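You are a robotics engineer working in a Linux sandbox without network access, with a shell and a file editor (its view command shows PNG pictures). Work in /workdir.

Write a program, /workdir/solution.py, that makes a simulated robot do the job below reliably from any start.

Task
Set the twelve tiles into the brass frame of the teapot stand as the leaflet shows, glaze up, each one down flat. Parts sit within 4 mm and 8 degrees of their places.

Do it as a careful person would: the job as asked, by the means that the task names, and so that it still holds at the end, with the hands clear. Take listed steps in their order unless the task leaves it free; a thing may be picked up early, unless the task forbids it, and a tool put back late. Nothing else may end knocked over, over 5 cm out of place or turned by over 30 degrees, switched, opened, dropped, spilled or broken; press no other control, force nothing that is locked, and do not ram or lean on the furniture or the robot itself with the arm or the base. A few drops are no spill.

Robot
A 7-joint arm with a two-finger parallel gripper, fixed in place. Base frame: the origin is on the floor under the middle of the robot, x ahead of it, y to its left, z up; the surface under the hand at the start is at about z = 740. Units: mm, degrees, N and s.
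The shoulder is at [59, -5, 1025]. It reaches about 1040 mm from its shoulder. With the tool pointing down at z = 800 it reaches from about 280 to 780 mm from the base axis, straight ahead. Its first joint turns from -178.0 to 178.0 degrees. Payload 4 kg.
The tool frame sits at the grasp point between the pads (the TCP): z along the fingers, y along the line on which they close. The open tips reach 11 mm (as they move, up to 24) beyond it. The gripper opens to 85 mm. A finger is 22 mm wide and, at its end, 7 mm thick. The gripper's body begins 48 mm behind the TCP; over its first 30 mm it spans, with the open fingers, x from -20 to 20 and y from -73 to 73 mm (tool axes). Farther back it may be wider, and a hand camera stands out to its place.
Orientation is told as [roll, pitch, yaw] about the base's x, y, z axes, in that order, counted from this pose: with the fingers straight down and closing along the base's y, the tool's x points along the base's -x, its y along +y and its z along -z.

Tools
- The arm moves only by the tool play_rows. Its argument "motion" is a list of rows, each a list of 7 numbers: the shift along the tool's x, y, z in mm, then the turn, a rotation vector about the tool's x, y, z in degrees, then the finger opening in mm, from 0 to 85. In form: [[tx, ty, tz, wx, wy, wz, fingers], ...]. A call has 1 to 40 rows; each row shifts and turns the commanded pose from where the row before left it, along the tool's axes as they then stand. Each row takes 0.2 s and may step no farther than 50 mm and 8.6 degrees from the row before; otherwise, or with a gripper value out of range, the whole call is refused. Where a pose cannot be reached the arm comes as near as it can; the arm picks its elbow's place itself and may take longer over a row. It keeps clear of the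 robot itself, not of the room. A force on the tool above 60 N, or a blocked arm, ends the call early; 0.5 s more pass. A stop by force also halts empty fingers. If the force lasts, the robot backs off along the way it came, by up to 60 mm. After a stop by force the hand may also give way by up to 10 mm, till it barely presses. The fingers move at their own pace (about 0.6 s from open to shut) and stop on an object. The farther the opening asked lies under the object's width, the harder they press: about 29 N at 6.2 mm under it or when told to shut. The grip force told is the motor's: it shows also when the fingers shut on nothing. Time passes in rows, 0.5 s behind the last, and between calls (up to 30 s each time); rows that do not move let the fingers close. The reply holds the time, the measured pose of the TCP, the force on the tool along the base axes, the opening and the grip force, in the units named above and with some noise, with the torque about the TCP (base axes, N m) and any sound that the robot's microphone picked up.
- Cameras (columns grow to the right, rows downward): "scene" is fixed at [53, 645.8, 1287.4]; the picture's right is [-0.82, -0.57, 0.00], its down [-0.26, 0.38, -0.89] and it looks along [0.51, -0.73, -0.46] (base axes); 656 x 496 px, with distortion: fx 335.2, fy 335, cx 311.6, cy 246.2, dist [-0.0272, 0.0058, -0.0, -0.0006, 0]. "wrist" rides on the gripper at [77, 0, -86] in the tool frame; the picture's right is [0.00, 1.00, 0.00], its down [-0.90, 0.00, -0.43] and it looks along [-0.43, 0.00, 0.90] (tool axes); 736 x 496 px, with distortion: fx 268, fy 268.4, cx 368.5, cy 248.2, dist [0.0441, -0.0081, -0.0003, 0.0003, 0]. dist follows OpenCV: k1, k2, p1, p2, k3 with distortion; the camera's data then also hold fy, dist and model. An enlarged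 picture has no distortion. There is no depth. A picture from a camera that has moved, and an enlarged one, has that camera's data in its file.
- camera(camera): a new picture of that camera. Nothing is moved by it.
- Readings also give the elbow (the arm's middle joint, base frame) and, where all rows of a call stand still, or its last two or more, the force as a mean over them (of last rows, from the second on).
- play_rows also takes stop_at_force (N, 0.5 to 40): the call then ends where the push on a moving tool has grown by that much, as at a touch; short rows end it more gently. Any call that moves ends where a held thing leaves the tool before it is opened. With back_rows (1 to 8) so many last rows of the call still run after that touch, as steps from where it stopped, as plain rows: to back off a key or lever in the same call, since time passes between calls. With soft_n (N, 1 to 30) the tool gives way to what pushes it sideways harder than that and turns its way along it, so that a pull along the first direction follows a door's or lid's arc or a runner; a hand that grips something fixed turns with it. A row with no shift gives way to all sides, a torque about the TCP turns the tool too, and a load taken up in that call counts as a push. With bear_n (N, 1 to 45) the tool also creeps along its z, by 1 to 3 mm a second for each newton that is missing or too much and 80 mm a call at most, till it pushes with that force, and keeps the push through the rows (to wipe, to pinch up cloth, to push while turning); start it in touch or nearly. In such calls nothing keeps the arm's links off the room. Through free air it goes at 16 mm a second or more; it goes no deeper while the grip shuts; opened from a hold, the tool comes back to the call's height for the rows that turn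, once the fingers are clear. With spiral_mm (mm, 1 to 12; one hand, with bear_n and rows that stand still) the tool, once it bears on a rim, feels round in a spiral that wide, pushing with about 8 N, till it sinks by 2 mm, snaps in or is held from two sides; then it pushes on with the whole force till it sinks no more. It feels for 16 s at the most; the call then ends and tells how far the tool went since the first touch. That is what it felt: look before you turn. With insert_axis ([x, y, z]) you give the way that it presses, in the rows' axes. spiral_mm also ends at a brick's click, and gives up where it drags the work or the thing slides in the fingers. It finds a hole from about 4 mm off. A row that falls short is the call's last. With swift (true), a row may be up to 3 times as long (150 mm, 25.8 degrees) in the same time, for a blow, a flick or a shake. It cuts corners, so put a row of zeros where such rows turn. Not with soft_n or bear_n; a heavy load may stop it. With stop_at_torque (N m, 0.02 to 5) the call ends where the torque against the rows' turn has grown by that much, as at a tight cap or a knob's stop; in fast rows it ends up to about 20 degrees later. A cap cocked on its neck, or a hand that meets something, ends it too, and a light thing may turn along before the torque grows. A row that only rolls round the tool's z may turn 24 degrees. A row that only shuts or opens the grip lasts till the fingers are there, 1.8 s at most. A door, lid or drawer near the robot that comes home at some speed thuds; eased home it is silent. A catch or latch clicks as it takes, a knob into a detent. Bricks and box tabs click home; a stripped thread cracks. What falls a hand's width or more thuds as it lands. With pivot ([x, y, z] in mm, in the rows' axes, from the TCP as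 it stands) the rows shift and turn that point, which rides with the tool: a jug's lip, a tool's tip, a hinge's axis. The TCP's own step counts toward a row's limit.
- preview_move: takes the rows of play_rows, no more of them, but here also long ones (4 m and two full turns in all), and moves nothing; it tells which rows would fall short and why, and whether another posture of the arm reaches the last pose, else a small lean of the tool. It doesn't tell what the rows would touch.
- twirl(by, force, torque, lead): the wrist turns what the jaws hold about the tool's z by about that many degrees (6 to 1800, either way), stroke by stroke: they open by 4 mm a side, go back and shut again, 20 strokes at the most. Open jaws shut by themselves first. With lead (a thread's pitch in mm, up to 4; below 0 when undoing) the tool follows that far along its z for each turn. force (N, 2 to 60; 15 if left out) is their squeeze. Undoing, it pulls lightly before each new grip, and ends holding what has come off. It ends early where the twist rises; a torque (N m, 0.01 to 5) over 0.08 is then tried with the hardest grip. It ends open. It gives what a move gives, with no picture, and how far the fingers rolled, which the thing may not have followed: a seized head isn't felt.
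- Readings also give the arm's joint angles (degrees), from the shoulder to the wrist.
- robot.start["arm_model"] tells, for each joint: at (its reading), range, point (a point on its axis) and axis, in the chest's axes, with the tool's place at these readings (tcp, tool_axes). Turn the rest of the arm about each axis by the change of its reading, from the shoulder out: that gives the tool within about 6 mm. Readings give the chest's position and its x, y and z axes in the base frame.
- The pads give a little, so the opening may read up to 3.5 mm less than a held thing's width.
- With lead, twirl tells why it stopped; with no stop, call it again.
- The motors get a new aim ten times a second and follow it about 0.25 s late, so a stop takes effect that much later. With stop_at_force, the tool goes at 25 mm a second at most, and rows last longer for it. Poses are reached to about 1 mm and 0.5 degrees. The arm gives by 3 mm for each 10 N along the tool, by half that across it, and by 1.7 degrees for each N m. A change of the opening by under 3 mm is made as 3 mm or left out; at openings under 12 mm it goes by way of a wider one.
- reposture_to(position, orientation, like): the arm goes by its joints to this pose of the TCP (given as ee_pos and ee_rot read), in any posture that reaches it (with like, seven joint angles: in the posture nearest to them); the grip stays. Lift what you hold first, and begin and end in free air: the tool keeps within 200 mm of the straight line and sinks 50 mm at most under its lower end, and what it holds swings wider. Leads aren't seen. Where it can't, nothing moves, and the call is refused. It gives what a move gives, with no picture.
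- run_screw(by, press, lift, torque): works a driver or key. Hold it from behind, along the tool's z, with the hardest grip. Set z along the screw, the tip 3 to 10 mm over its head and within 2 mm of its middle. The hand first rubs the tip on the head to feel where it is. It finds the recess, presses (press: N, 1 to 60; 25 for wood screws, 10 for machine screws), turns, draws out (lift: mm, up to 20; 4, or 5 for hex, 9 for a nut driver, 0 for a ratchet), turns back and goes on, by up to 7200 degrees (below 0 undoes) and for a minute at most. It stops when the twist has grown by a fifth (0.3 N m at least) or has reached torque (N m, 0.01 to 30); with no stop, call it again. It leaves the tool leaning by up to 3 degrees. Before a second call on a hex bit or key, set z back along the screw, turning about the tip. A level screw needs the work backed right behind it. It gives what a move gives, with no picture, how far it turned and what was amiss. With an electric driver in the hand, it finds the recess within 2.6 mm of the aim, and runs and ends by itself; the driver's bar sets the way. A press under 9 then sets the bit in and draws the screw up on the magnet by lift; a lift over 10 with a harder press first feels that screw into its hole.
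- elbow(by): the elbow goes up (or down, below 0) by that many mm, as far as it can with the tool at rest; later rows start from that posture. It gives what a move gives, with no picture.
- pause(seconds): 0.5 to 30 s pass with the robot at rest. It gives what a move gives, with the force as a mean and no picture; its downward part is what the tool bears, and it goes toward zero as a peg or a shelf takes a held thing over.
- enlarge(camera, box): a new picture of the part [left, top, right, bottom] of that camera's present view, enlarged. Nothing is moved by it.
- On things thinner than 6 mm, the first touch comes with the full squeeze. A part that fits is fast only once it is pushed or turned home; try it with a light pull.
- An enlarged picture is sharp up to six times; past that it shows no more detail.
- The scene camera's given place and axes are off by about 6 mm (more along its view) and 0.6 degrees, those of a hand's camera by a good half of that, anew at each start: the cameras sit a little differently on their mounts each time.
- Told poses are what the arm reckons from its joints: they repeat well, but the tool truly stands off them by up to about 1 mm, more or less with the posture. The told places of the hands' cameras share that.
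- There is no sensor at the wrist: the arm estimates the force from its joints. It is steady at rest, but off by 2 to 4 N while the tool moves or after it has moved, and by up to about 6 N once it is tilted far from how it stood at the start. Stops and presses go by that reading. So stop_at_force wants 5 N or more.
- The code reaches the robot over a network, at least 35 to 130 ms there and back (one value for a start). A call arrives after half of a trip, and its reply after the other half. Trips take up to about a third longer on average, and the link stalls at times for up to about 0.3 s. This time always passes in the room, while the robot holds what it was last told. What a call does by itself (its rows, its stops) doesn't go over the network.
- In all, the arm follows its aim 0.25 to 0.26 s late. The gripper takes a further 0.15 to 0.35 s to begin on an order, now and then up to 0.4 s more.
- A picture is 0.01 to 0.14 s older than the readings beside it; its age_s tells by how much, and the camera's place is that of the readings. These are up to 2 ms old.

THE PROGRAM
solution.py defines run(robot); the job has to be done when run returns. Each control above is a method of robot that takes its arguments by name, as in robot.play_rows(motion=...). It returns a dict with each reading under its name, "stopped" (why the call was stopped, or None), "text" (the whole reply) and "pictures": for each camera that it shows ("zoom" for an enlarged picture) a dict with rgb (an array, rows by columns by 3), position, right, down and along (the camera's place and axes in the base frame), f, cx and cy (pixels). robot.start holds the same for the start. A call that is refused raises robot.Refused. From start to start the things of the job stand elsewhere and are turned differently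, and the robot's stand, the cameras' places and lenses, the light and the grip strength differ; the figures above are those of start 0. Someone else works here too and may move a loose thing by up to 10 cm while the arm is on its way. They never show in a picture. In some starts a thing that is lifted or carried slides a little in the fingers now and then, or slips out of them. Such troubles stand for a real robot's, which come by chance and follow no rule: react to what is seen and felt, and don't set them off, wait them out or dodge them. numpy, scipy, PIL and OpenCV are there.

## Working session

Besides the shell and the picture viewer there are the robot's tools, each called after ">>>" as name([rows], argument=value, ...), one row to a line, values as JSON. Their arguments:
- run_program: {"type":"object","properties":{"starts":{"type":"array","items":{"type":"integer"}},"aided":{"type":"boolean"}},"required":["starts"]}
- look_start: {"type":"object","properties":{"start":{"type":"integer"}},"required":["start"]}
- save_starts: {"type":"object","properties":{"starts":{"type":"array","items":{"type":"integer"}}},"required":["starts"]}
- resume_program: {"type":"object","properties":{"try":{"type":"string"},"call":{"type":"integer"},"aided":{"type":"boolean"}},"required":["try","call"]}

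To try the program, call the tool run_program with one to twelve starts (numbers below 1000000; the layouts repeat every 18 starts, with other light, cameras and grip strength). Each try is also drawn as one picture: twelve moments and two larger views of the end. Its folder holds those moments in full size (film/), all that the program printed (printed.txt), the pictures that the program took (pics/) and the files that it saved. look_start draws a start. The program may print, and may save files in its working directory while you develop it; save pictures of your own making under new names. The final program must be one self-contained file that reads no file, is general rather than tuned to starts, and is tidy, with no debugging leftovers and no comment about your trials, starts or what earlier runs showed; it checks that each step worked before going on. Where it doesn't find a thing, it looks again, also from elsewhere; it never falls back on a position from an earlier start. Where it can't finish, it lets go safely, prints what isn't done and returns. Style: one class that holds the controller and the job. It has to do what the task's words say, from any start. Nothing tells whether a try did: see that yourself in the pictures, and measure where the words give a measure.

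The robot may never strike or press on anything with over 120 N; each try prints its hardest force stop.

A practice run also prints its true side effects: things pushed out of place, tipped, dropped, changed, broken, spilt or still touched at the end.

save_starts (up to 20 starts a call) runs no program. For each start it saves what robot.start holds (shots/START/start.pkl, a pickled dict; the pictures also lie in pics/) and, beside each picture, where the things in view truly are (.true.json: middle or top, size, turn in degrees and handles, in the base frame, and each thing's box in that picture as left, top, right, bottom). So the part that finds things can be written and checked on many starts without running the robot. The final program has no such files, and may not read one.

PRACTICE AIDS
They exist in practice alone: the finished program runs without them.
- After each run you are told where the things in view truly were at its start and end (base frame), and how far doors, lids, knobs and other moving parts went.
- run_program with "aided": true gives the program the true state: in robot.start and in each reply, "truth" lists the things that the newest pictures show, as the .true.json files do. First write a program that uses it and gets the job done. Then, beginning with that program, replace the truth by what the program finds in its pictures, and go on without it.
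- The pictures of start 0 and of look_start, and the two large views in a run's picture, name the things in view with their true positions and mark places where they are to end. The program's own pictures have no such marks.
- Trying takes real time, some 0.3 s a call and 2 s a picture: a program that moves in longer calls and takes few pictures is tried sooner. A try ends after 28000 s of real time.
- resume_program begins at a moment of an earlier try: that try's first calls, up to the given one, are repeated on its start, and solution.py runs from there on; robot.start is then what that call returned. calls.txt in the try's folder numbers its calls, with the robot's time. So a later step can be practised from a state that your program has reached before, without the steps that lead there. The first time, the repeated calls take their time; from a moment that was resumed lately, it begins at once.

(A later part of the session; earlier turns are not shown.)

View /workdir/runs/003_start0/z_leaf.png

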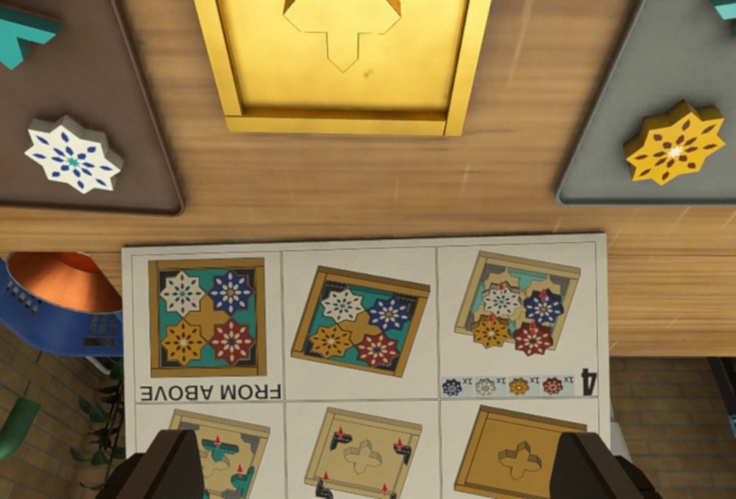

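View /workdir/runs/003_start0/z_frame.png

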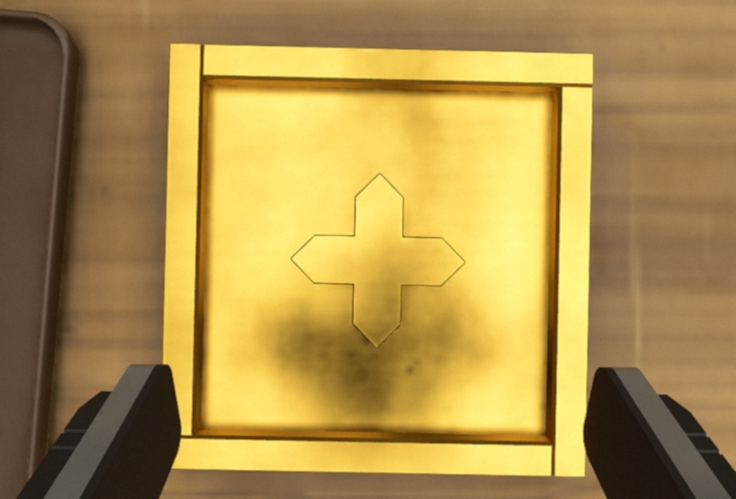

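View /workdir/runs/003_start0/z_corner.png

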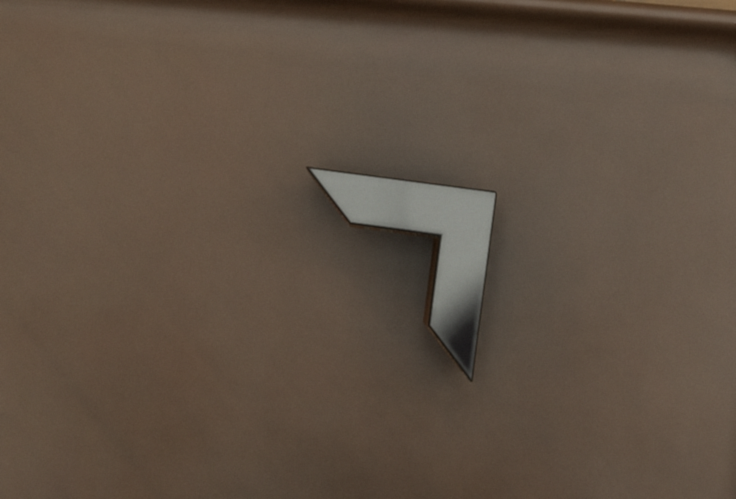

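View /workdir/runs/003_start0/z_edge.png

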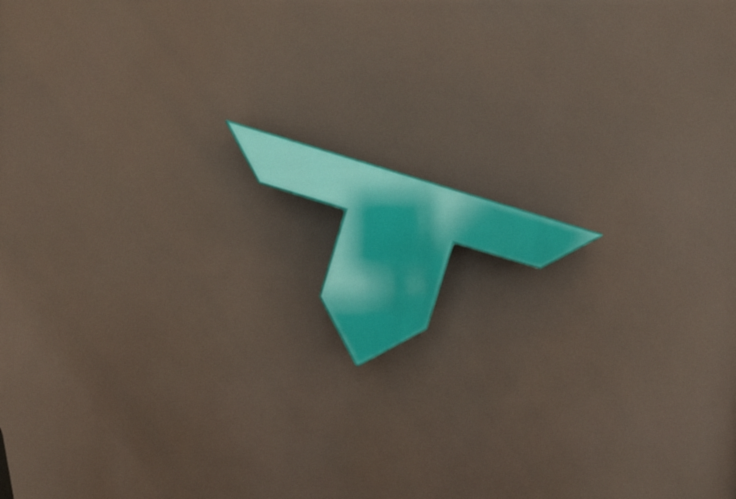

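View /workdir/runs/003_start0/z_frame3.png

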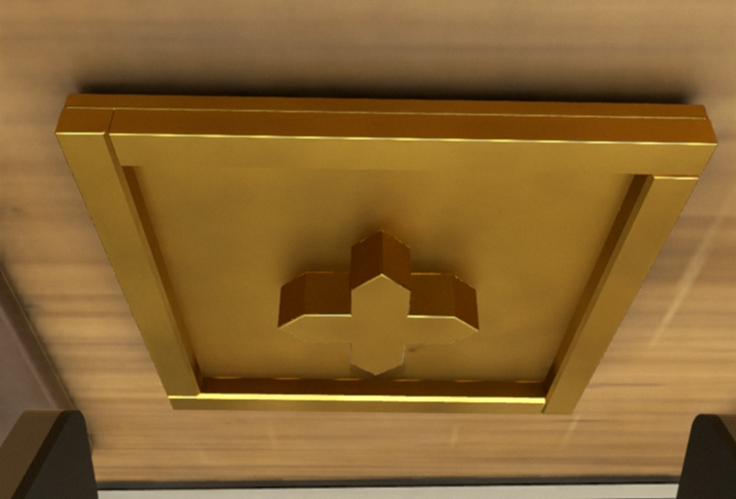

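View /workdir/runs/003_start0/s_leaf.png

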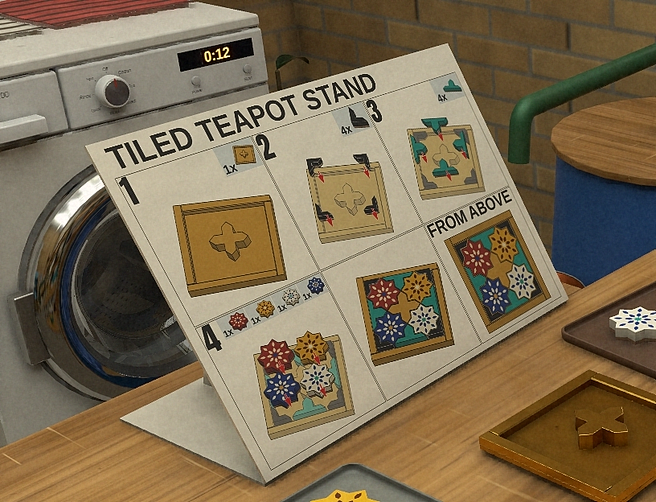

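```bash
cd /workdir; cat > dev/base.py <<'E'
import time, pickle
import numpy as np, cv2
from scipy.spatial.transform import Rotation as Rot
np.set_printoptions(suppress=True,linewidth=200)
R0=np.diag([-1.,1,-1])
def rot_of(rpy): return Rot.from_euler('xyz',rpy,degrees=True).as_matrix()@R0
def Rz(a): return Rot.from_euler('z',a,degrees=True).as_matrix()
def tool(head,lean=0):
    return Rz(head)@Rot.from_euler('y',-lean,degrees=True).as_matrix()@np.diag([1.,-1,-1])
class Bot:
    def __init__(s,robot):
        s.r=robot; s.last=robot.start; s.g=85
        s.p,s.R=s.meas(); s.head=180.*np.sign(s.last['joint angles'][6]); s.lean=0
        s.from_meas=True
    def meas(s): return np.array(s.last['ee_pos']),rot_of(s.last['ee_rot'])
    def go(s,p,head=None,lean=None,g=None,step=40,turn=7,hold=0,**kw):
        p=np.array(p,float); head=s.head if head is None else head; lean=s.lean if lean is None else lean; g=s.g if g is None else g
        if s.from_meas: s.p,s.R=s.meas()
        n=max(1,int(np.ceil(max(np.linalg.norm(p-s.p)/step,np.hypot(head-s.head,lean-s.lean)/turn))))
        rows=[];pc,Rc=s.p,s.R
        for i in range(1,n+1):
            f=i/n; pn=s.p+(p-s.p)*f; Rn=tool(s.head+(head-s.head)*f,s.lean+(lean-s.lean)*f)
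            rows.append([float(v) for v in [*(Rc.T@(pn-pc)),*Rot.from_matrix(Rc.T@Rn).as_rotvec(degrees=True),g]]); pc,Rc=pn,Rn
        rows+=[[0,0,0,0,0,0,g]]*hold
        t=time.time()
        for i in range(0,len(rows),40):
            s.last=s.r.play_rows(motion=rows[i:i+40],**kw)
        s.g=g;s.p,s.R,s.head,s.lean=pc,Rc,head,lean
        pm,Rm=s.meas()
        print('go',np.round(p,1),head,lean,'err',np.round(pm-p,2),np.round(Rot.from_matrix(Rm@Rc.T).as_rotvec(degrees=True),2),s.last['stopped'] or '','F',s.last['force'],'w',s.last['grip_width'],'q',s.last['joint angles'],'el',s.last['elbow'][2],'t',s.last['time'])
        if s.last['stopped']: s.p,s.R=pm,Rm; print(s.last['text'])
        return s.last
    def shot(s,name,cam='wrist',box=None):
        r=s.r.camera(camera=cam) if box is None else s.r.enlarge(camera=cam,box=[int(b) for b in box])
        pic=list(r['pictures'].values())[0]
        cv2.imwrite(name+'.png',pic['rgb'][...,::-1])
        pickle.dump(dict(pic=pic,reply={k:v for k,v in r.items() if k!='pictures'},last={k:v for k,v in s.last.items() if k!='pictures'}),open(name+'.pkl','wb'))
        return pic
    def cam(s):
        p,R=s.meas(); a=np.array([-0.4297,0,0.903])
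        return dict(position=p+R@[77,0,-86],right=R[:,1],along=R@a,down=R@np.array([-a[2],0,a[0]]),f=268,cx=368.5,cy=248.2,rgb=np.zeros((496,736)))
    def zoom(s,name,c,r): return s.shot(name,'wrist',box_of(s.cam(),c,r))
    def aim(s,c,dist,head,lean):
        R=tool(head,lean); a=R@np.array([-0.43,0,0.903])
        return s.go(np.array(c)-a*dist-R@np.array([77,0,-86.]),head,lean)
def proj(pic,P):
    d=np.atleast_2d(P)-pic['position']
    z=d@pic['along']; x=d@pic['right']/z; y=d@pic['down']/z
    if 'dist' in pic:
        k=pic['dist'];r2=x*x+y*y;s=1+k[0]*r2+k[1]*r2*r2;x=x*s;y=y*s
    return np.stack([pic['cx']+pic['f']*x,pic['cy']+pic.get('fy',pic['f'])*y],1)
def box_of(pic,c,r,h=10):
    P=np.array([[c[0]+a*r,c[1]+b*r,c[2]+e*h] for a in(-1,1) for b in(-1,1) for e in(-1,1)])
    u=proj(pic,P);H,W=pic['rgb'].shape[:2]
    return [max(0,u[:,0].min()),max(0,u[:,1].min()),min(W,u[:,0].max()),min(H,u[:,1].max())]
E
cat > dev/ex2.py <<'E'
def run(robot):
    b=Bot(robot)
    b.go([491,-230,1080]); b.go([480,0,1080],0,25.5)
    b.shot('over')
    F=[583,-26,755]
    i=0
    for head,lean,dist in [(0,25.5,200),(0,0,200),(70,0,200),(140,0,200),(140,-15,200),(-70,0,200),(-140,0,200),(-90,15,260),(0,10,300),(0,45,200)]:
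        b.aim(F,dist,head,lean); b.zoom(f'frame{i}',F,78); i+=1
    for n,c,r in (('corner',[526,188,755],20),('edge',[590,192,755],32),('star',[669,190,755],32)):
        i=0
        for head,lean,dist in [(20,25.5,170),(20,0,170),(110,0,170),(-70,0,170),(-130,0,170)]:
            b.aim(c,dist,head,lean); b.zoom(f'{n}{i}',c,r); i+=1
    b.go([450,100,860],0,0)
    for g in (85,70,55,40,25,12,0):
        b.go([450,100,860],g=g,hold=4); b.shot(f'fing{g}','wrist',[184,240,552,490])
    print('servo from measured')
    for d in ([0,0,0],[0,0,0],[.3,0,0],[.6,0,0],[.6,.3,0],[.6,.6,0],[0,0,-10],[0,0,-20],[0,0,-20]):
        b.go(np.array([450,100,860])+d)
    b.from_meas=False
    print('servo from commanded')
    for d in ([0,0,0],[0,0,0],[.3,0,0],[.6,0,0],[.6,.3,0],[.6,.6,0],[0,0,-10],[0,0,-20],[0,0,-20],[20,0,-20],[0,0,-20],[0,20,-20],[0,0,-20],[0,0,0]):
        b.go(np.array([450,100,860])+d)
    b.from_meas=True
    print('touch')
    for g in (0,25,55,85):
        b.go([420,100,775],g=g,hold=3)
        b.go([420,100,745],step=2,stop_at_force=6)
        b.go([420,100,790])
E
cat dev/base.py dev/ex2.py > solution.py
```

```text
(no output)
```

>>> run_program(starts=[0], aided=true)

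```text
start 0: the program ran to its end; ended at 142 s after 103 calls; force stops 0; side effects: none; picture: runs/004_start0/film.png
truly, at the start (base frame, mm): brass tile frame middle [583.0, -26.0, 752.0], turned -91.0 degrees; black corner tile middle [506.0, 265.0, 751.0], turned -73.0 degrees; teal edge tile middle [589.0, 293.0, 751.0], turned -101.0 degrees; blue star tile middle [668.0, 296.0, 751.0], turned -97.0 degrees; black corner tile middle [535.0, -206.0, 751.0], turned -97.0 degrees; teal edge tile middle [601.0, -210.0, 751.0], turned -107.0 degrees; white star tile middle [680.0, -213.0, 751.0], turned -104.0 degrees; black corner tile middle [526.0, 188.0, 751.0], turned -82.0 degrees; teal edge tile middle [590.0, 192.0, 751.0], turned -81.0 degrees; yellow star tile middle [669.0, 190.0, 751.0], turned -78.0 degrees; black corner tile middle [544.0, -301.0, 751.0], turned 41.0 degrees; teal edge tile middle [594.0, -313.0, 751.0], turned -93.0 degrees; red star tile middle [672.0, -319.0, 751.0], turned -102.0 degrees; brown tile tray middle [610.0, -261.0, 745.0], turned -94.0 degrees
truly, at the end (base frame, mm): brass tile frame middle [583.0, -26.0, 752.0], turned -91.0 degrees; black corner tile middle [506.0, 265.0, 751.0], turned -73.0 degrees; teal edge tile middle [589.0, 293.0, 751.0], turned -101.0 degrees; blue star tile middle [668.0, 296.0, 751.0], turned -97.0 degrees; black corner tile middle [535.0, -206.0, 751.0], turned -97.0 degrees; black corner tile middle [526.0, 188.0, 751.0], turned -82.0 degrees; teal edge tile middle [590.0, 192.0, 751.0], turned -81.0 degrees; yellow star tile middle [669.0, 190.0, 751.0], turned -78.0 degrees; black corner tile middle [544.0, -301.0, 751.0], turned 41.0 degrees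; teal edge tile middle [594.0, -313.0, 751.0], turned -93.0 degrees; grey tile tray middle [602.0, 243.0, 745.0], turned -89.0 degrees; brown tile tray middle [610.0, -261.0, 745.0], turned -94.0 degrees
r along as the tool got
go [420. 100. 790.] 0 0 err [-0.8 -0.2  0.2] [-0.  -0.2 -0.1]  F [-0.9, 1.6, -1.1] w 24.9 q [13.4, 32.8, -2.6, 119.8, 3.2, 27.3, -18.5] el 1379.0 t 131.7
go [420. 100. 775.] 0 0 err [ 0.1 -0.1 -0.1] [ 0.   0.4 -0. ]  F [-0.8, 1.1, -0.8] w 54.7 q [13.4, 35.3, -2.5, 119.6, 3.1, 25.6, -18.3] el 1369.0 t 133.0
go [420. 100. 745.] 0 0 err [ 0.3  0.3 14.8] [ 0.2 -0.  -0. ] stopped in row 10: the force on the tool changed by as much as was asked; the commanded pose now lies on the row's line, as far along as the tool got F [-1.1, 0.9, -0.5] w 55.3 q [13.5, 37.3, -2.3, 120.3, 3.2, 22.4, -18.3] el 1360.2 t 135.7
time: 135.7
ee_pos: [420.3, 100.3, 759.8]
ee_rot: [-0.2, 0.0, 180.0]
force: [-1.1, 0.9, -0.5]
torque: [-0.18, -0.19, 0.03]
grip_width: 55.3
finger_force: 0.7
joint angles: [13.5, 37.3, -2.3, 120.3, 3.2, 22.4, -18.3]
elbow: [309.1, 54.0, 1360.2]
joints allow a turn about the tool's z of: [230.0, -260.0]
chest position: [0.1, -0.1, 1024.8]
chest axes: [[1.0, 0.0, 0.0], [0.0, 1.0, 0.0], [0.0, 0.0, 1.0]]
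stopped in row 10: the force on the tool changed by as much as was asked; the commanded pose now lies on the row's line, as far along as the tool got
go [420. 100. 790.] 0 0 err [-0.2  0.1 -0.2] [-0.2 -0.3 -0. ]  F [-0.9, 1.5, -1.8] w 54.7 q [13.9, 32.9, -2.2, 119.8, 3.2, 27.2, -18.6] el 1378.0 t 136.4
go [420. 100. 775.] 0 0 err [ 0.3  0.1 -0.1] [0.1 0.3 0.1]  F [-1.9, 1.2, -0.5] w 84.7 q [13.3, 35.2, -2.6, 119.8, 3.0, 25.3, -18.0] el 1368.9 t 137.8
go [420. 100. 745.] 0 0 err [ 0.9 -0.1  5.6] [ 0.   0.1 -0. ] stopped in row 15: the force on the tool changed by as much as was asked; the commanded pose now lies on the row's line, as far along as the tool got F [0.0, 0.5, 0.1] w 85.1 q [13.9, 38.7, -1.9, 120.4, 3.2, 21.1, -18.4] el 1352.8 t 141.4
time: 141.4
ee_pos: [420.9, 99.9, 750.6]
ee_rot: [0.0, -0.1, 180.0]
force: [0.0, 0.5, 0.1]
torque: [-0.14, -0.14, 0.11]
grip_width: 85.1
finger_force: 0.9
joint angles: [13.9, 38.7, -1.9, 120.4, 3.2, 21.1, -18.4]
elbow: [316.2, 57.9, 1352.8]
joints allow a turn about the tool's z of: [230.0, -260.0]
chest position: [0.1, -0.1, 1024.8]
chest axes: [[1.0, 0.0, 0.0], [0.0, 1.0, 0.0], [0.0, 0.0, 1.0]]
stopped in row 15: the force on the tool changed by as much as was asked; the commanded pose now lies on the row's line, as far along as the tool got
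go [420. 100. 790.] 0 0 err [-0.8  0.1 -0.2] [ 0.1 -0.2  0.1]  F [-1.2, 1.5, -1.2] w 84.7 q [13.6, 32.9, -2.5, 119.8, 2.9, 27.1, -18.1] el 1378.1 t 142.2
```

```bash
cd /workdir; d=$(ls -d runs/*_start0 | tail -1); echo $d; grep -v -E "^(time|ee_|force|torque|grip_|finger_|joint|elbow|chest)" $d/printed.txt | cut -c1-230
```

```text
runs/004_start0
go [ 491. -230. 1080.] -180.0 0 err [ 0.3 -0.1  1. ] [0.  0.  0.1]  F [0.0, 0.8, -2.1] w 85.1 q [-8.9, 26.0, 32.8, 69.4, -13.7, 88.3, -140.5] el 1400.9 t 1.2
go [ 480.    0. 1080.] 0 25.5 err [ 0.2 -0.3  0.3] [-0.09 -0.1   0.06]  F [-0.9, 0.1, 0.0] w 85.1 q [5.4, -2.3, 5.4, 108.2, 0.4, 48.5, -0.1] el 1445.0 t 6.9
go [550.4 -26.  844.3] 0 25.5 err [-1.3  -0.5  -2.06] [ 0.   0.1 -0.1]  F [-1.6, 1.4, 0.3] w 85.1 q [-5.9, 28.6, -2.0, 121.6, -10.9, 4.5, 15.0] el 1394.0 t 9.1
go [592.  -26.  849.6] 0 0 err [ 1.1 -0.3  0.6] [ 0.   0.2 -0.1]  F [-0.4, 0.6, -0.3] w 85.1 q [1.7, 41.3, 7.9, 84.1, -6.3, 55.2, 7.8] el 1340.1 t 10.7
go [586.1 -17.5 849.6] 70 0 err [-0.38  0.14 -0.4 ] [ 0.25 -0.2   0.1 ]  F [0.3, 0.6, -1.1] w 85.1 q [-8.8, 41.1, -11.2, 85.9, 8.8, 53.7, 65.2] el 1342.9 t 13.6
go [576.1 -20.2 849.6] 140 0 err [-0.11  0.41 -0.6 ] [-0.14 -0.01  0.1 ]  F [-0.7, 2.2, -0.2] w 85.1 q [-19.7, 43.4, -29.7, 87.3, 24.4, 55.9, 122.9] el 1332.9 t 16.3
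go [557.6  -4.7 844. ] 140 -15 err [0.92 0.57 0.75] [ 0.23 -0.33 -0.2 ]  F [0.6, 1.8, -1.4] w 85.1 q [-7.3, 34.8, -19.4, 104.7, 37.8, 37.5, 102.4] el 1372.1 t 17.7
go [586.1 -34.5 849.6] -70 0 err [-0.68  0.06 -1.3 ] [-0.01  0.32 -0.3 ]  F [-1.6, 0.9, -0.8] w 85.1 q [11.4, 42.3, 26.0, 86.2, -20.6, 56.6, -50.0] el 1334.2 t 24.5
go [576.1 -31.8 849.6] -140 0 err [ 0.09  0.49 -0.3 ] [-0.36 -0.04  0.4 ]  F [-0.9, -0.1, -0.2] w 85.1 q [21.8, 44.9, 43.6, 89.2, -33.9, 59.6, -108.8] el 1320.0 t 27.2
go [583.  -21.1 907.7] -90 15 err [-0.5  -1.99 -0.12] [0.1 0.  0.1]  F [-1.6, 1.6, -1.5] w 85.1 q [29.4, 41.2, 41.2, 83.8, -12.2, 62.4, -80.6] el 1339.1 t 29.4
go [602.1 -26.  946.1] 0 10 err [0.8  1.2  0.68] [ 0.3  -0.1  -0.25]  F [-0.6, 1.7, -0.1] w 85.1 q [3.1, 29.5, 9.7, 87.1, -7.3, 53.9, 8.6] el 1391.0 t 32.7
go [522.5 -26.  828.3] 0 45 err [-0.77 -0.8  -0.26] [-0.28 -0.   -0.08]  F [-0.7, 0.3, 1.7] w 85.1 q [-23.2, 39.8, -23.0, 144.0, -9.4, -47.1, 20.4] el 1350.3 t 35.2
go [495.4 176.9 814.3] 20 25.5 err [-1.68 -0.66 -0.15] [0.37 0.03 0.17]  F [-0.6, 2.1, -0.5] w 85.1 q [19.4, 31.3, -4.0, 126.9, -36.0, -4.6, 34.3] el 1385.1 t 37.8
go [522.3 186.7 822.5] 20 0 err [0.46 0.43 0.49] [-0.32 -0.01  0.2 ]  F [-1.7, 1.1, -1.3] w 85.1 q [34.9, 40.8, 20.6, 93.8, -17.4, 48.7, 12.8] el 1341.9 t 39.5
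go [527.3 184.3 822.5] 110 0 err [1.07 0.26 0.09] [-0.19 -0.07 -0.5 ]  F [-1.0, 2.5, -2.1] w 85.1 q [18.9, 40.5, -4.1, 92.3, 3.9, 47.3, 84.8] el 1345.0 t 43.5
go [524.7 191.7 822.5] -70 0 err [-0.07 -0.06  0.79] [0.02 0.22 0.3 ]  F [-0.6, 1.1, -0.7] w 85.1 q [47.7, 46.0, 43.0, 93.4, -36.5, 55.7, -61.8] el 1313.9 t 49.5
go [528.5 191.  822.5] -130 0 err [-0.71  0.31 -1.41] [ 0.02 -0.28 -0.1 ]  F [-1.0, 1.0, -1.1] w 85.1 q [54.3, 51.6, 56.8, 93.7, -47.9, 61.8, -113.6] el 1282.1 t 52.0
go [559.4 180.9 814.3] 20 25.5 err [0.72 0.04 1.05] [ 0. -0.  0.]  F [-0.6, 1.2, -0.4] w 85.1 q [20.1, 35.3, 0.5, 115.1, -6.0, 4.1, 6.2] el 1368.1 t 57.2
go [586.3 190.7 822.5] 20 0 err [-0.14  0.03 -0.41] [-0.04  0.41 -0.  ]  F [-0.6, 1.3, -1.1] w 85.1 q [23.6, 46.6, 7.0, 79.0, -6.2, 55.2, 4.8] el 1313.0 t 58.8
go [591.3 188.3 822.5] 110 0 err [-0.23 -0.14 -0.41] [ 0.14 -0.38 -0.1 ]  F [-1.1, 2.1, -1.3] w 85.1 q [10.2, 48.0, -17.0, 78.5, 15.3, 55.2, 79.3] el 1308.2 t 62.0
go [588.7 195.7 822.5] -70 0 err [-0.37  0.44 -0.11] [0.06 0.13 0.  ]  F [-1.1, 0.1, -0.8] w 85.1 q [35.7, 48.9, 28.9, 79.1, -25.3, 58.5, -71.8] el 1299.0 t 67.9
go [592.5 195.  822.5] -130 0 err [-0.51  0.11 -0.61] [-0.06 -0.08  0.3 ]  F [-0.1, 0.8, -2.0] w 85.1 q [42.5, 52.8, 43.7, 78.9, -37.9, 63.3, -123.0] el 1276.2 t 70.3
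go [638.4 178.9 814.3] 20 25.5 err [ 0.32 -0.36  0.75] [-0.41  0.06 -0.07]  F [0.0, 1.1, -0.1] w 85.1 q [14.0, 41.5, -3.7, 100.1, 4.9, 13.3, -0.7] el 1340.0 t 75.4
go [665.3 188.7 822.5] 20 0 err [ 0.46  0.03 -0.71] [ 0.38  0.14 -0.1 ]  F [-1.8, 1.2, -1.4] w 85.1 q [15.1, 56.1, -4.4, 58.3, 3.6, 65.8, 0.8] el 1260.0 t 77.0
go [670.3 186.3 822.5] 110 0 err [ 0.37 -0.34  1.19] [ 0.04 -0.41  0.3 ]  F [0.0, 0.6, -1.2] w 85.1 q [7.3, 58.4, -23.8, 57.2, 21.9, 67.9, 81.5] el 1247.1 t 80.3
go [667.7 193.7 822.5] -70 0 err [-0.17  0.44  0.09] [-0.2   0.56 -0.5 ]  F [-0.2, 0.7, -0.5] w 85.1 q [24.2, 57.0, 16.1, 56.9, -14.5, 68.4, -80.1] el 1253.1 t 86.1
go [671.5 193.  822.5] -130 0 err [ 0.09 -0.09  0.79] [ 0.04 -0.42  0.3 ]  F [-0.7, 0.7, -0.6] w 85.1 q [29.1, 58.1, 28.8, 57.6, -25.9, 69.4, -133.1] el 1244.0 t 88.7
go [450. 100. 860.] 0 0 err [ 0.1 -0.4  0.6] [ 0.1 -0.2  0. ]  F [-0.3, 1.8, -1.8] w 85.1 q [11.2, 26.8, -3.9, 110.6, 2.6, 42.5, -16.6] el 1400.9 t 93.2
go [450. 100. 860.] 0 0 err [ 0.   0.7 -0.7] [-0.2  0.3 -0.1]  F [-0.5, 1.5, -2.0] w 85.1 q [11.6, 27.2, -3.8, 110.1, 2.7, 43.1, -17.1] el 1399.1 t 94.8
go [450. 100. 860.] 0 0 err [ 0.1 -0.4  0.1] [ 0.1 -0.1 -0.1]  F [-1.6, 1.8, -1.9] w 70.5 q [11.3, 26.8, -3.9, 110.6, 2.5, 42.5, -16.7] el 1399.8 t 96.4
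go [450. 100. 860.] 0 0 err [ 0.1 -0.4  0. ] [ 0.1 -0.1 -0.1]  F [-1.6, 1.8, -1.9] w 55.3 q [11.3, 26.8, -3.9, 110.6, 2.5, 42.5, -16.7] el 1399.8 t 98.1
go [450. 100. 860.] 0 0 err [-0.5  0.3 -0.1] [-0.2  0.3  0.4]  F [-1.4, 1.7, -1.7] w 40.5 q [11.5, 27.1, -3.9, 110.2, 2.8, 43.2, -16.7] el 1400.0 t 99.7
go [450. 100. 860.] 0 0 err [ 0.2 -0.3  0. ] [ 0.1 -0.1 -0.1]  F [-1.1, 1.9, -1.6] w 25.3 q [11.3, 26.8, -3.9, 110.6, 2.5, 42.5, -16.7] el 1401.1 t 101.4
go [450. 100. 860.] 0 0 err [-0.4  0.2  0.2] [ 0.1 -0.2 -0.1]  F [-0.8, 1.7, -1.5] w 12.3 q [11.4, 26.8, -3.9, 110.6, 2.5, 42.5, -16.9] el 1401.1 t 103.0
go [450. 100. 860.] 0 0 err [1.  0.1 0.1] [-0.2  0.3 -0.1]  F [-0.8, 1.3, -1.9] w 0.0 q [11.6, 27.2, -3.7, 109.9, 2.7, 43.3, -17.0] el 1399.0 t 104.7
servo from measured
go [450. 100. 860.] 0 0 err [-0.5 -0.1 -0.1] [ 0.1 -0.2  0.4]  F [-1.2, 1.4, -1.9] w 0.0 q [11.3, 26.8, -4.0, 110.7, 2.6, 42.4, -16.4] el 1401.0 t 105.5
go [450. 100. 860.] 0 0 err [0.3 0.2 0.2] [ 0.1 -0.2 -0.1]  F [-1.5, 1.0, -2.6] w 0.0 q [11.4, 26.9, -3.9, 110.5, 2.5, 42.5, -16.8] el 1400.1 t 106.3
go [450.3 100.  860. ] 0 0 err [-0.5 -0.1 -0.5] [-0.2  0.3 -0.1]  F [-1.8, 0.9, -3.0] w 0.0 q [11.6, 27.1, -3.7, 110.2, 2.7, 43.2, -17.0] el 1399.9 t 107.0
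go [450.6 100.  860. ] 0 0 err [ 0.   0.3 -0.2] [ 0.1 -0.1 -0.1]  F [-1.7, 0.9, -2.3] w 0.0 q [11.4, 26.9, -3.8, 110.5, 2.6, 42.5, -16.8] el 1399.9 t 107.8
go [450.6 100.3 860. ] 0 0 err [ 0.1  0.  -0.1] [ 0.1 -0.2 -0.1]  F [-1.6, 0.9, -2.3] w 0.0 q [11.4, 26.9, -3.8, 110.5, 2.6, 42.5, -16.8] el 1399.9 t 108.6
go [450.6 100.6 860. ] 0 0 err [ 0.2 -0.2  0. ] [-0.2  0.2  0.4]  F [-1.8, 1.0, -1.8] w 0.0 q [11.5, 27.1, -3.9, 110.0, 2.8, 43.2, -16.6] el 1399.1 t 109.3
go [450. 100. 850.] 0 0 err [-0.2 -0.1  0.6] [-0.  -0.1 -0.1]  F [-1.3, 0.8, -1.1] w 0.0 q [11.4, 27.8, -3.8, 111.2, 2.6, 41.0, -16.9] el 1397.0 t 110.2
go [450. 100. 840.] 0 0 err [ 0.   0.1 -0.3] [ 0.   0.  -0.1]  F [-1.3, 1.7, -0.1] w 0.0 q [11.6, 29.1, -3.6, 111.7, 2.8, 39.2, -17.0] el 1393.0 t 111.0
go [450. 100. 840.] 0 0 err [-0.1  0.1  0.1] [ 0.   0.  -0.1]  F [-1.3, 1.8, -0.1] w 0.0 q [11.6, 29.0, -3.6, 111.8, 2.8, 39.2, -17.0] el 1393.0 t 111.7
servo from commanded
go [450. 100. 860.] 0 0 err [-0.3  0.1  0. ] [-0.  -0.1 -0.1]  F [-0.4, 1.3, -2.2] w 0.0 q [11.4, 26.8, -3.8, 110.6, 2.5, 42.6, -16.8] el 1399.9 t 112.5
go [450. 100. 860.] 0 0 err [-0.1  0.1  0.2] [-0.  -0.1 -0.1]  F [-0.4, 1.3, -2.2] w 0.0 q [11.4, 26.8, -3.8, 110.5, 2.5, 42.7, -16.8] el 1399.9 t 113.3
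go [450.3 100.  860. ] 0 0 err [-0.5  0.   0. ] [ 0.   0.  -0.1]  F [-0.4, 1.2, -2.2] w 0.0 q [11.4, 26.9, -3.8, 110.5, 2.5, 42.7, -16.8] el 1399.9 t 114.0
go [450.6 100.  860. ] 0 0 err [0.1 0.  0.2] [ 0.   0.  -0.2]  F [-0.6, 1.5, -1.9] w 0.0 q [11.4, 27.0, -3.8, 110.3, 2.5, 42.8, -16.8] el 1400.0 t 114.8
go [450.6 100.3 860. ] 0 0 err [ 0.1 -0.1  0.5] [ 0.   0.  -0.1]  F [-0.4, 1.5, -1.9] w 0.0 q [11.4, 26.9, -3.8, 110.3, 2.5, 42.8, -16.8] el 1400.0 t 115.5
go [450.6 100.6 860. ] 0 0 err [ 0.1 -0.4  0.5] [ 0.   0.  -0.1]  F [-0.4, 1.5, -1.9] w 0.0 q [11.4, 26.9, -3.8, 110.3, 2.5, 42.8, -16.8] el 1400.0 t 116.3
go [450. 100. 850.] 0 0 err [ 0.1 -0.3  0.2] [-0.  -0.1 -0.1]  F [0.1, 1.7, -0.5] w 0.0 q [11.5, 27.9, -3.7, 111.1, 2.6, 41.0, -16.9] el 1396.9 t 117.1
go [450. 100. 840.] 0 0 err [ 0.  -0.4  0.1] [ 0.   0.  -0.1]  F [-0.3, 1.0, -1.3] w 0.0 q [11.6, 29.0, -3.6, 111.7, 2.7, 39.3, -17.0] el 1393.0 t 117.8
go [450. 100. 840.] 0 0 err [ 0.  -0.4  0.5] [ 0.   0.  -0.1]  F [-0.3, 0.9, -1.2] w 0.0 q [11.6, 29.0, -3.6, 111.8, 2.7, 39.3, -17.0] el 1393.2 t 118.6
go [470. 100. 840.] 0 0 err [-0.4 -0.3  0.4] [ 0.   0.  -0.1]  F [-0.9, 1.0, -0.8] w 0.0 q [11.0, 30.9, -3.5, 108.0, 2.7, 41.2, -16.2] el 1386.0 t 119.4
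go [450. 100. 840.] 0 0 err [ 0.  -0.4  0.1] [-0.  -0.1 -0.2]  F [-0.2, 1.1, -1.0] w 0.0 q [11.6, 29.0, -3.5, 111.8, 2.7, 39.1, -17.0] el 1393.0 t 120.1
go [450. 120. 840.] 0 0 err [-0.5 -0.7  0.8] [ 0.3  0.2 -0.1]  F [-0.4, 0.6, -1.2] w 0.0 q [14.0, 29.6, -3.7, 110.6, 2.3, 40.1, -19.1] el 1391.0 t 121.0
go [450. 100. 840.] 0 0 err [-0.5  0.   0.2] [ 0.5  0.2 -0.1]  F [-0.5, 2.4, -2.0] w 0.0 q [11.0, 29.1, -3.9, 111.6, 2.2, 39.4, -16.2] el 1393.1 t 121.7
go [450. 100. 860.] 0 0 err [0.  0.3 0.4] [ 0.4  0.2 -0.1]  F [-0.9, 1.6, -1.3] w 0.0 q [11.0, 26.9, -4.0, 110.3, 2.0, 42.9, -16.1] el 1400.0 t 122.5
touch
go [420. 100. 775.] 0 0 err [-0.3 -0.7 -0.2] [-0.  -0.1 -0.1]  F [-0.4, 1.7, 0.0] w 0.0 q [13.5, 35.0, -2.5, 120.2, 3.5, 24.8, -18.7] el 1368.9 t 124.3
go [420. 100. 745.] 0 0 err [ 0.4 -0.8 18.5] [-0.  -0.1 -0.1] stopped in row 8: the force on the tool changed by as much as was asked; the commanded pose now lies on the row's line, as far along as the tool got F [-0.4, 2.5, 0.2] 
stopped in row 8: the force on the tool changed by as much as was asked; the commanded pose now lies on the row's line, as far along as the tool got
go [420. 100. 790.] 0 0 err [-0.6  0.6  0.2] [-0.3  0.3  0.4]  F [-1.5, 1.9, -1.4] w 0.0 q [13.7, 33.0, -2.6, 119.2, 3.5, 28.2, -18.5] el 1378.1 t 127.4
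go [420. 100. 775.] 0 0 err [ 0.2 -0.6 -0.3] [-0.  -0.1 -0.1]  F [-1.0, 1.6, -1.0] w 24.9 q [13.5, 35.1, -2.4, 120.1, 3.4, 24.8, -18.6] el 1369.1 t 128.7
go [420. 100. 745.] 0 0 err [ 0.5 -0.4 18.7] [-0.  -0.1 -0.1] stopped in row 8: the force on the tool changed by as much as was asked; the commanded pose now lies on the row's line, as far along as the tool got F [-0.5, 1.4, -0.2]
stopped in row 8: the force on the tool changed by as much as was asked; the commanded pose now lies on the row's line, as far along as the tool got
go [420. 100. 790.] 0 0 err [-0.8 -0.2  0.2] [-0.  -0.2 -0.1]  F [-0.9, 1.6, -1.1] w 24.9 q [13.4, 32.8, -2.6, 119.8, 3.2, 27.3, -18.5] el 1379.0 t 131.7
go [420. 100. 775.] 0 0 err [ 0.1 -0.1 -0.1] [ 0.   0.4 -0. ]  F [-0.8, 1.1, -0.8] w 54.7 q [13.4, 35.3, -2.5, 119.6, 3.1, 25.6, -18.3] el 1369.0 t 133.0
go [420. 100. 745.] 0 0 err [ 0.3  0.3 14.8] [ 0.2 -0.  -0. ] stopped in row 10: the force on the tool changed by as much as was asked; the commanded pose now lies on the row's line, as far along as the tool got F [-1.1, 0.9, -0.5
stopped in row 10: the force on the tool changed by as much as was asked; the commanded pose now lies on the row's line, as far along as the tool got
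go [420. 100. 790.] 0 0 err [-0.2  0.1 -0.2] [-0.2 -0.3 -0. ]  F [-0.9, 1.5, -1.8] w 54.7 q [13.9, 32.9, -2.2, 119.8, 3.2, 27.2, -18.6] el 1378.0 t 136.4
go [420. 100. 775.] 0 0 err [ 0.3  0.1 -0.1] [0.1 0.3 0.1]  F [-1.9, 1.2, -0.5] w 84.7 q [13.3, 35.2, -2.6, 119.8, 3.0, 25.3, -18.0] el 1368.9 t 137.8
go [420. 100. 745.] 0 0 err [ 0.9 -0.1  5.6] [ 0.   0.1 -0. ] stopped in row 15: the force on the tool changed by as much as was asked; the commanded pose now lies on the row's line, as far along as the tool got F [0.0, 0.5, 0.1] 
stopped in row 15: the force on the tool changed by as much as was asked; the commanded pose now lies on the row's line, as far along as the tool got
go [420. 100. 790.] 0 0 err [-0.8  0.1 -0.2] [ 0.1 -0.2  0.1]  F [-1.2, 1.5, -1.2] w 84.7 q [13.6, 32.9, -2.5, 119.8, 2.9, 27.1, -18.1] el 1378.1 t 142.2
```

```bash
cd /workdir; cat > dev/mont.py <<'E'
import sys,cv2,numpy as np
def mont(files,out,cols=3,w=640,label=True):
    ims=[]
    for f in files:
        im=cv2.imread(f) if isinstance(f,str) else f
        h=int(w*496/736); s=min(w/im.shape[1],h/im.shape[0]); im=cv2.resize(im,None,fx=s,fy=s,interpolation=cv2.INTER_AREA)
        c=np.zeros((h,w,3),np.uint8); c[:im.shape[0],:im.shape[1]]=im[:h,:w]
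        if label and isinstance(f,str): cv2.putText(c,'/'.join(f.split('/')[-2:])[:-4],(4,14),0,0.45,(0,255,0),1)
        ims.append(c)
    while len(ims)%cols: ims.append(np.zeros_like(ims[0]))
    cv2.imwrite(out,np.vstack([np.hstack(ims[i:i+cols]) for i in range(0,len(ims),cols)]))
if __name__=='__main__':
    mont(sys.argv[4:],sys.argv[1],int(sys.argv[2]),int(sys.argv[3]))
E
d=runs/004_start0; python3 dev/mont.py my/m1.png 3 520 $d/frame?.png $d/over.png $d/fing55.png;  python3 dev/mont.py my/m2.png 4 400 $d/corner?.png $d/edge?.png $d/star?.png $d/fing12.png
```

```text
(no output)
```

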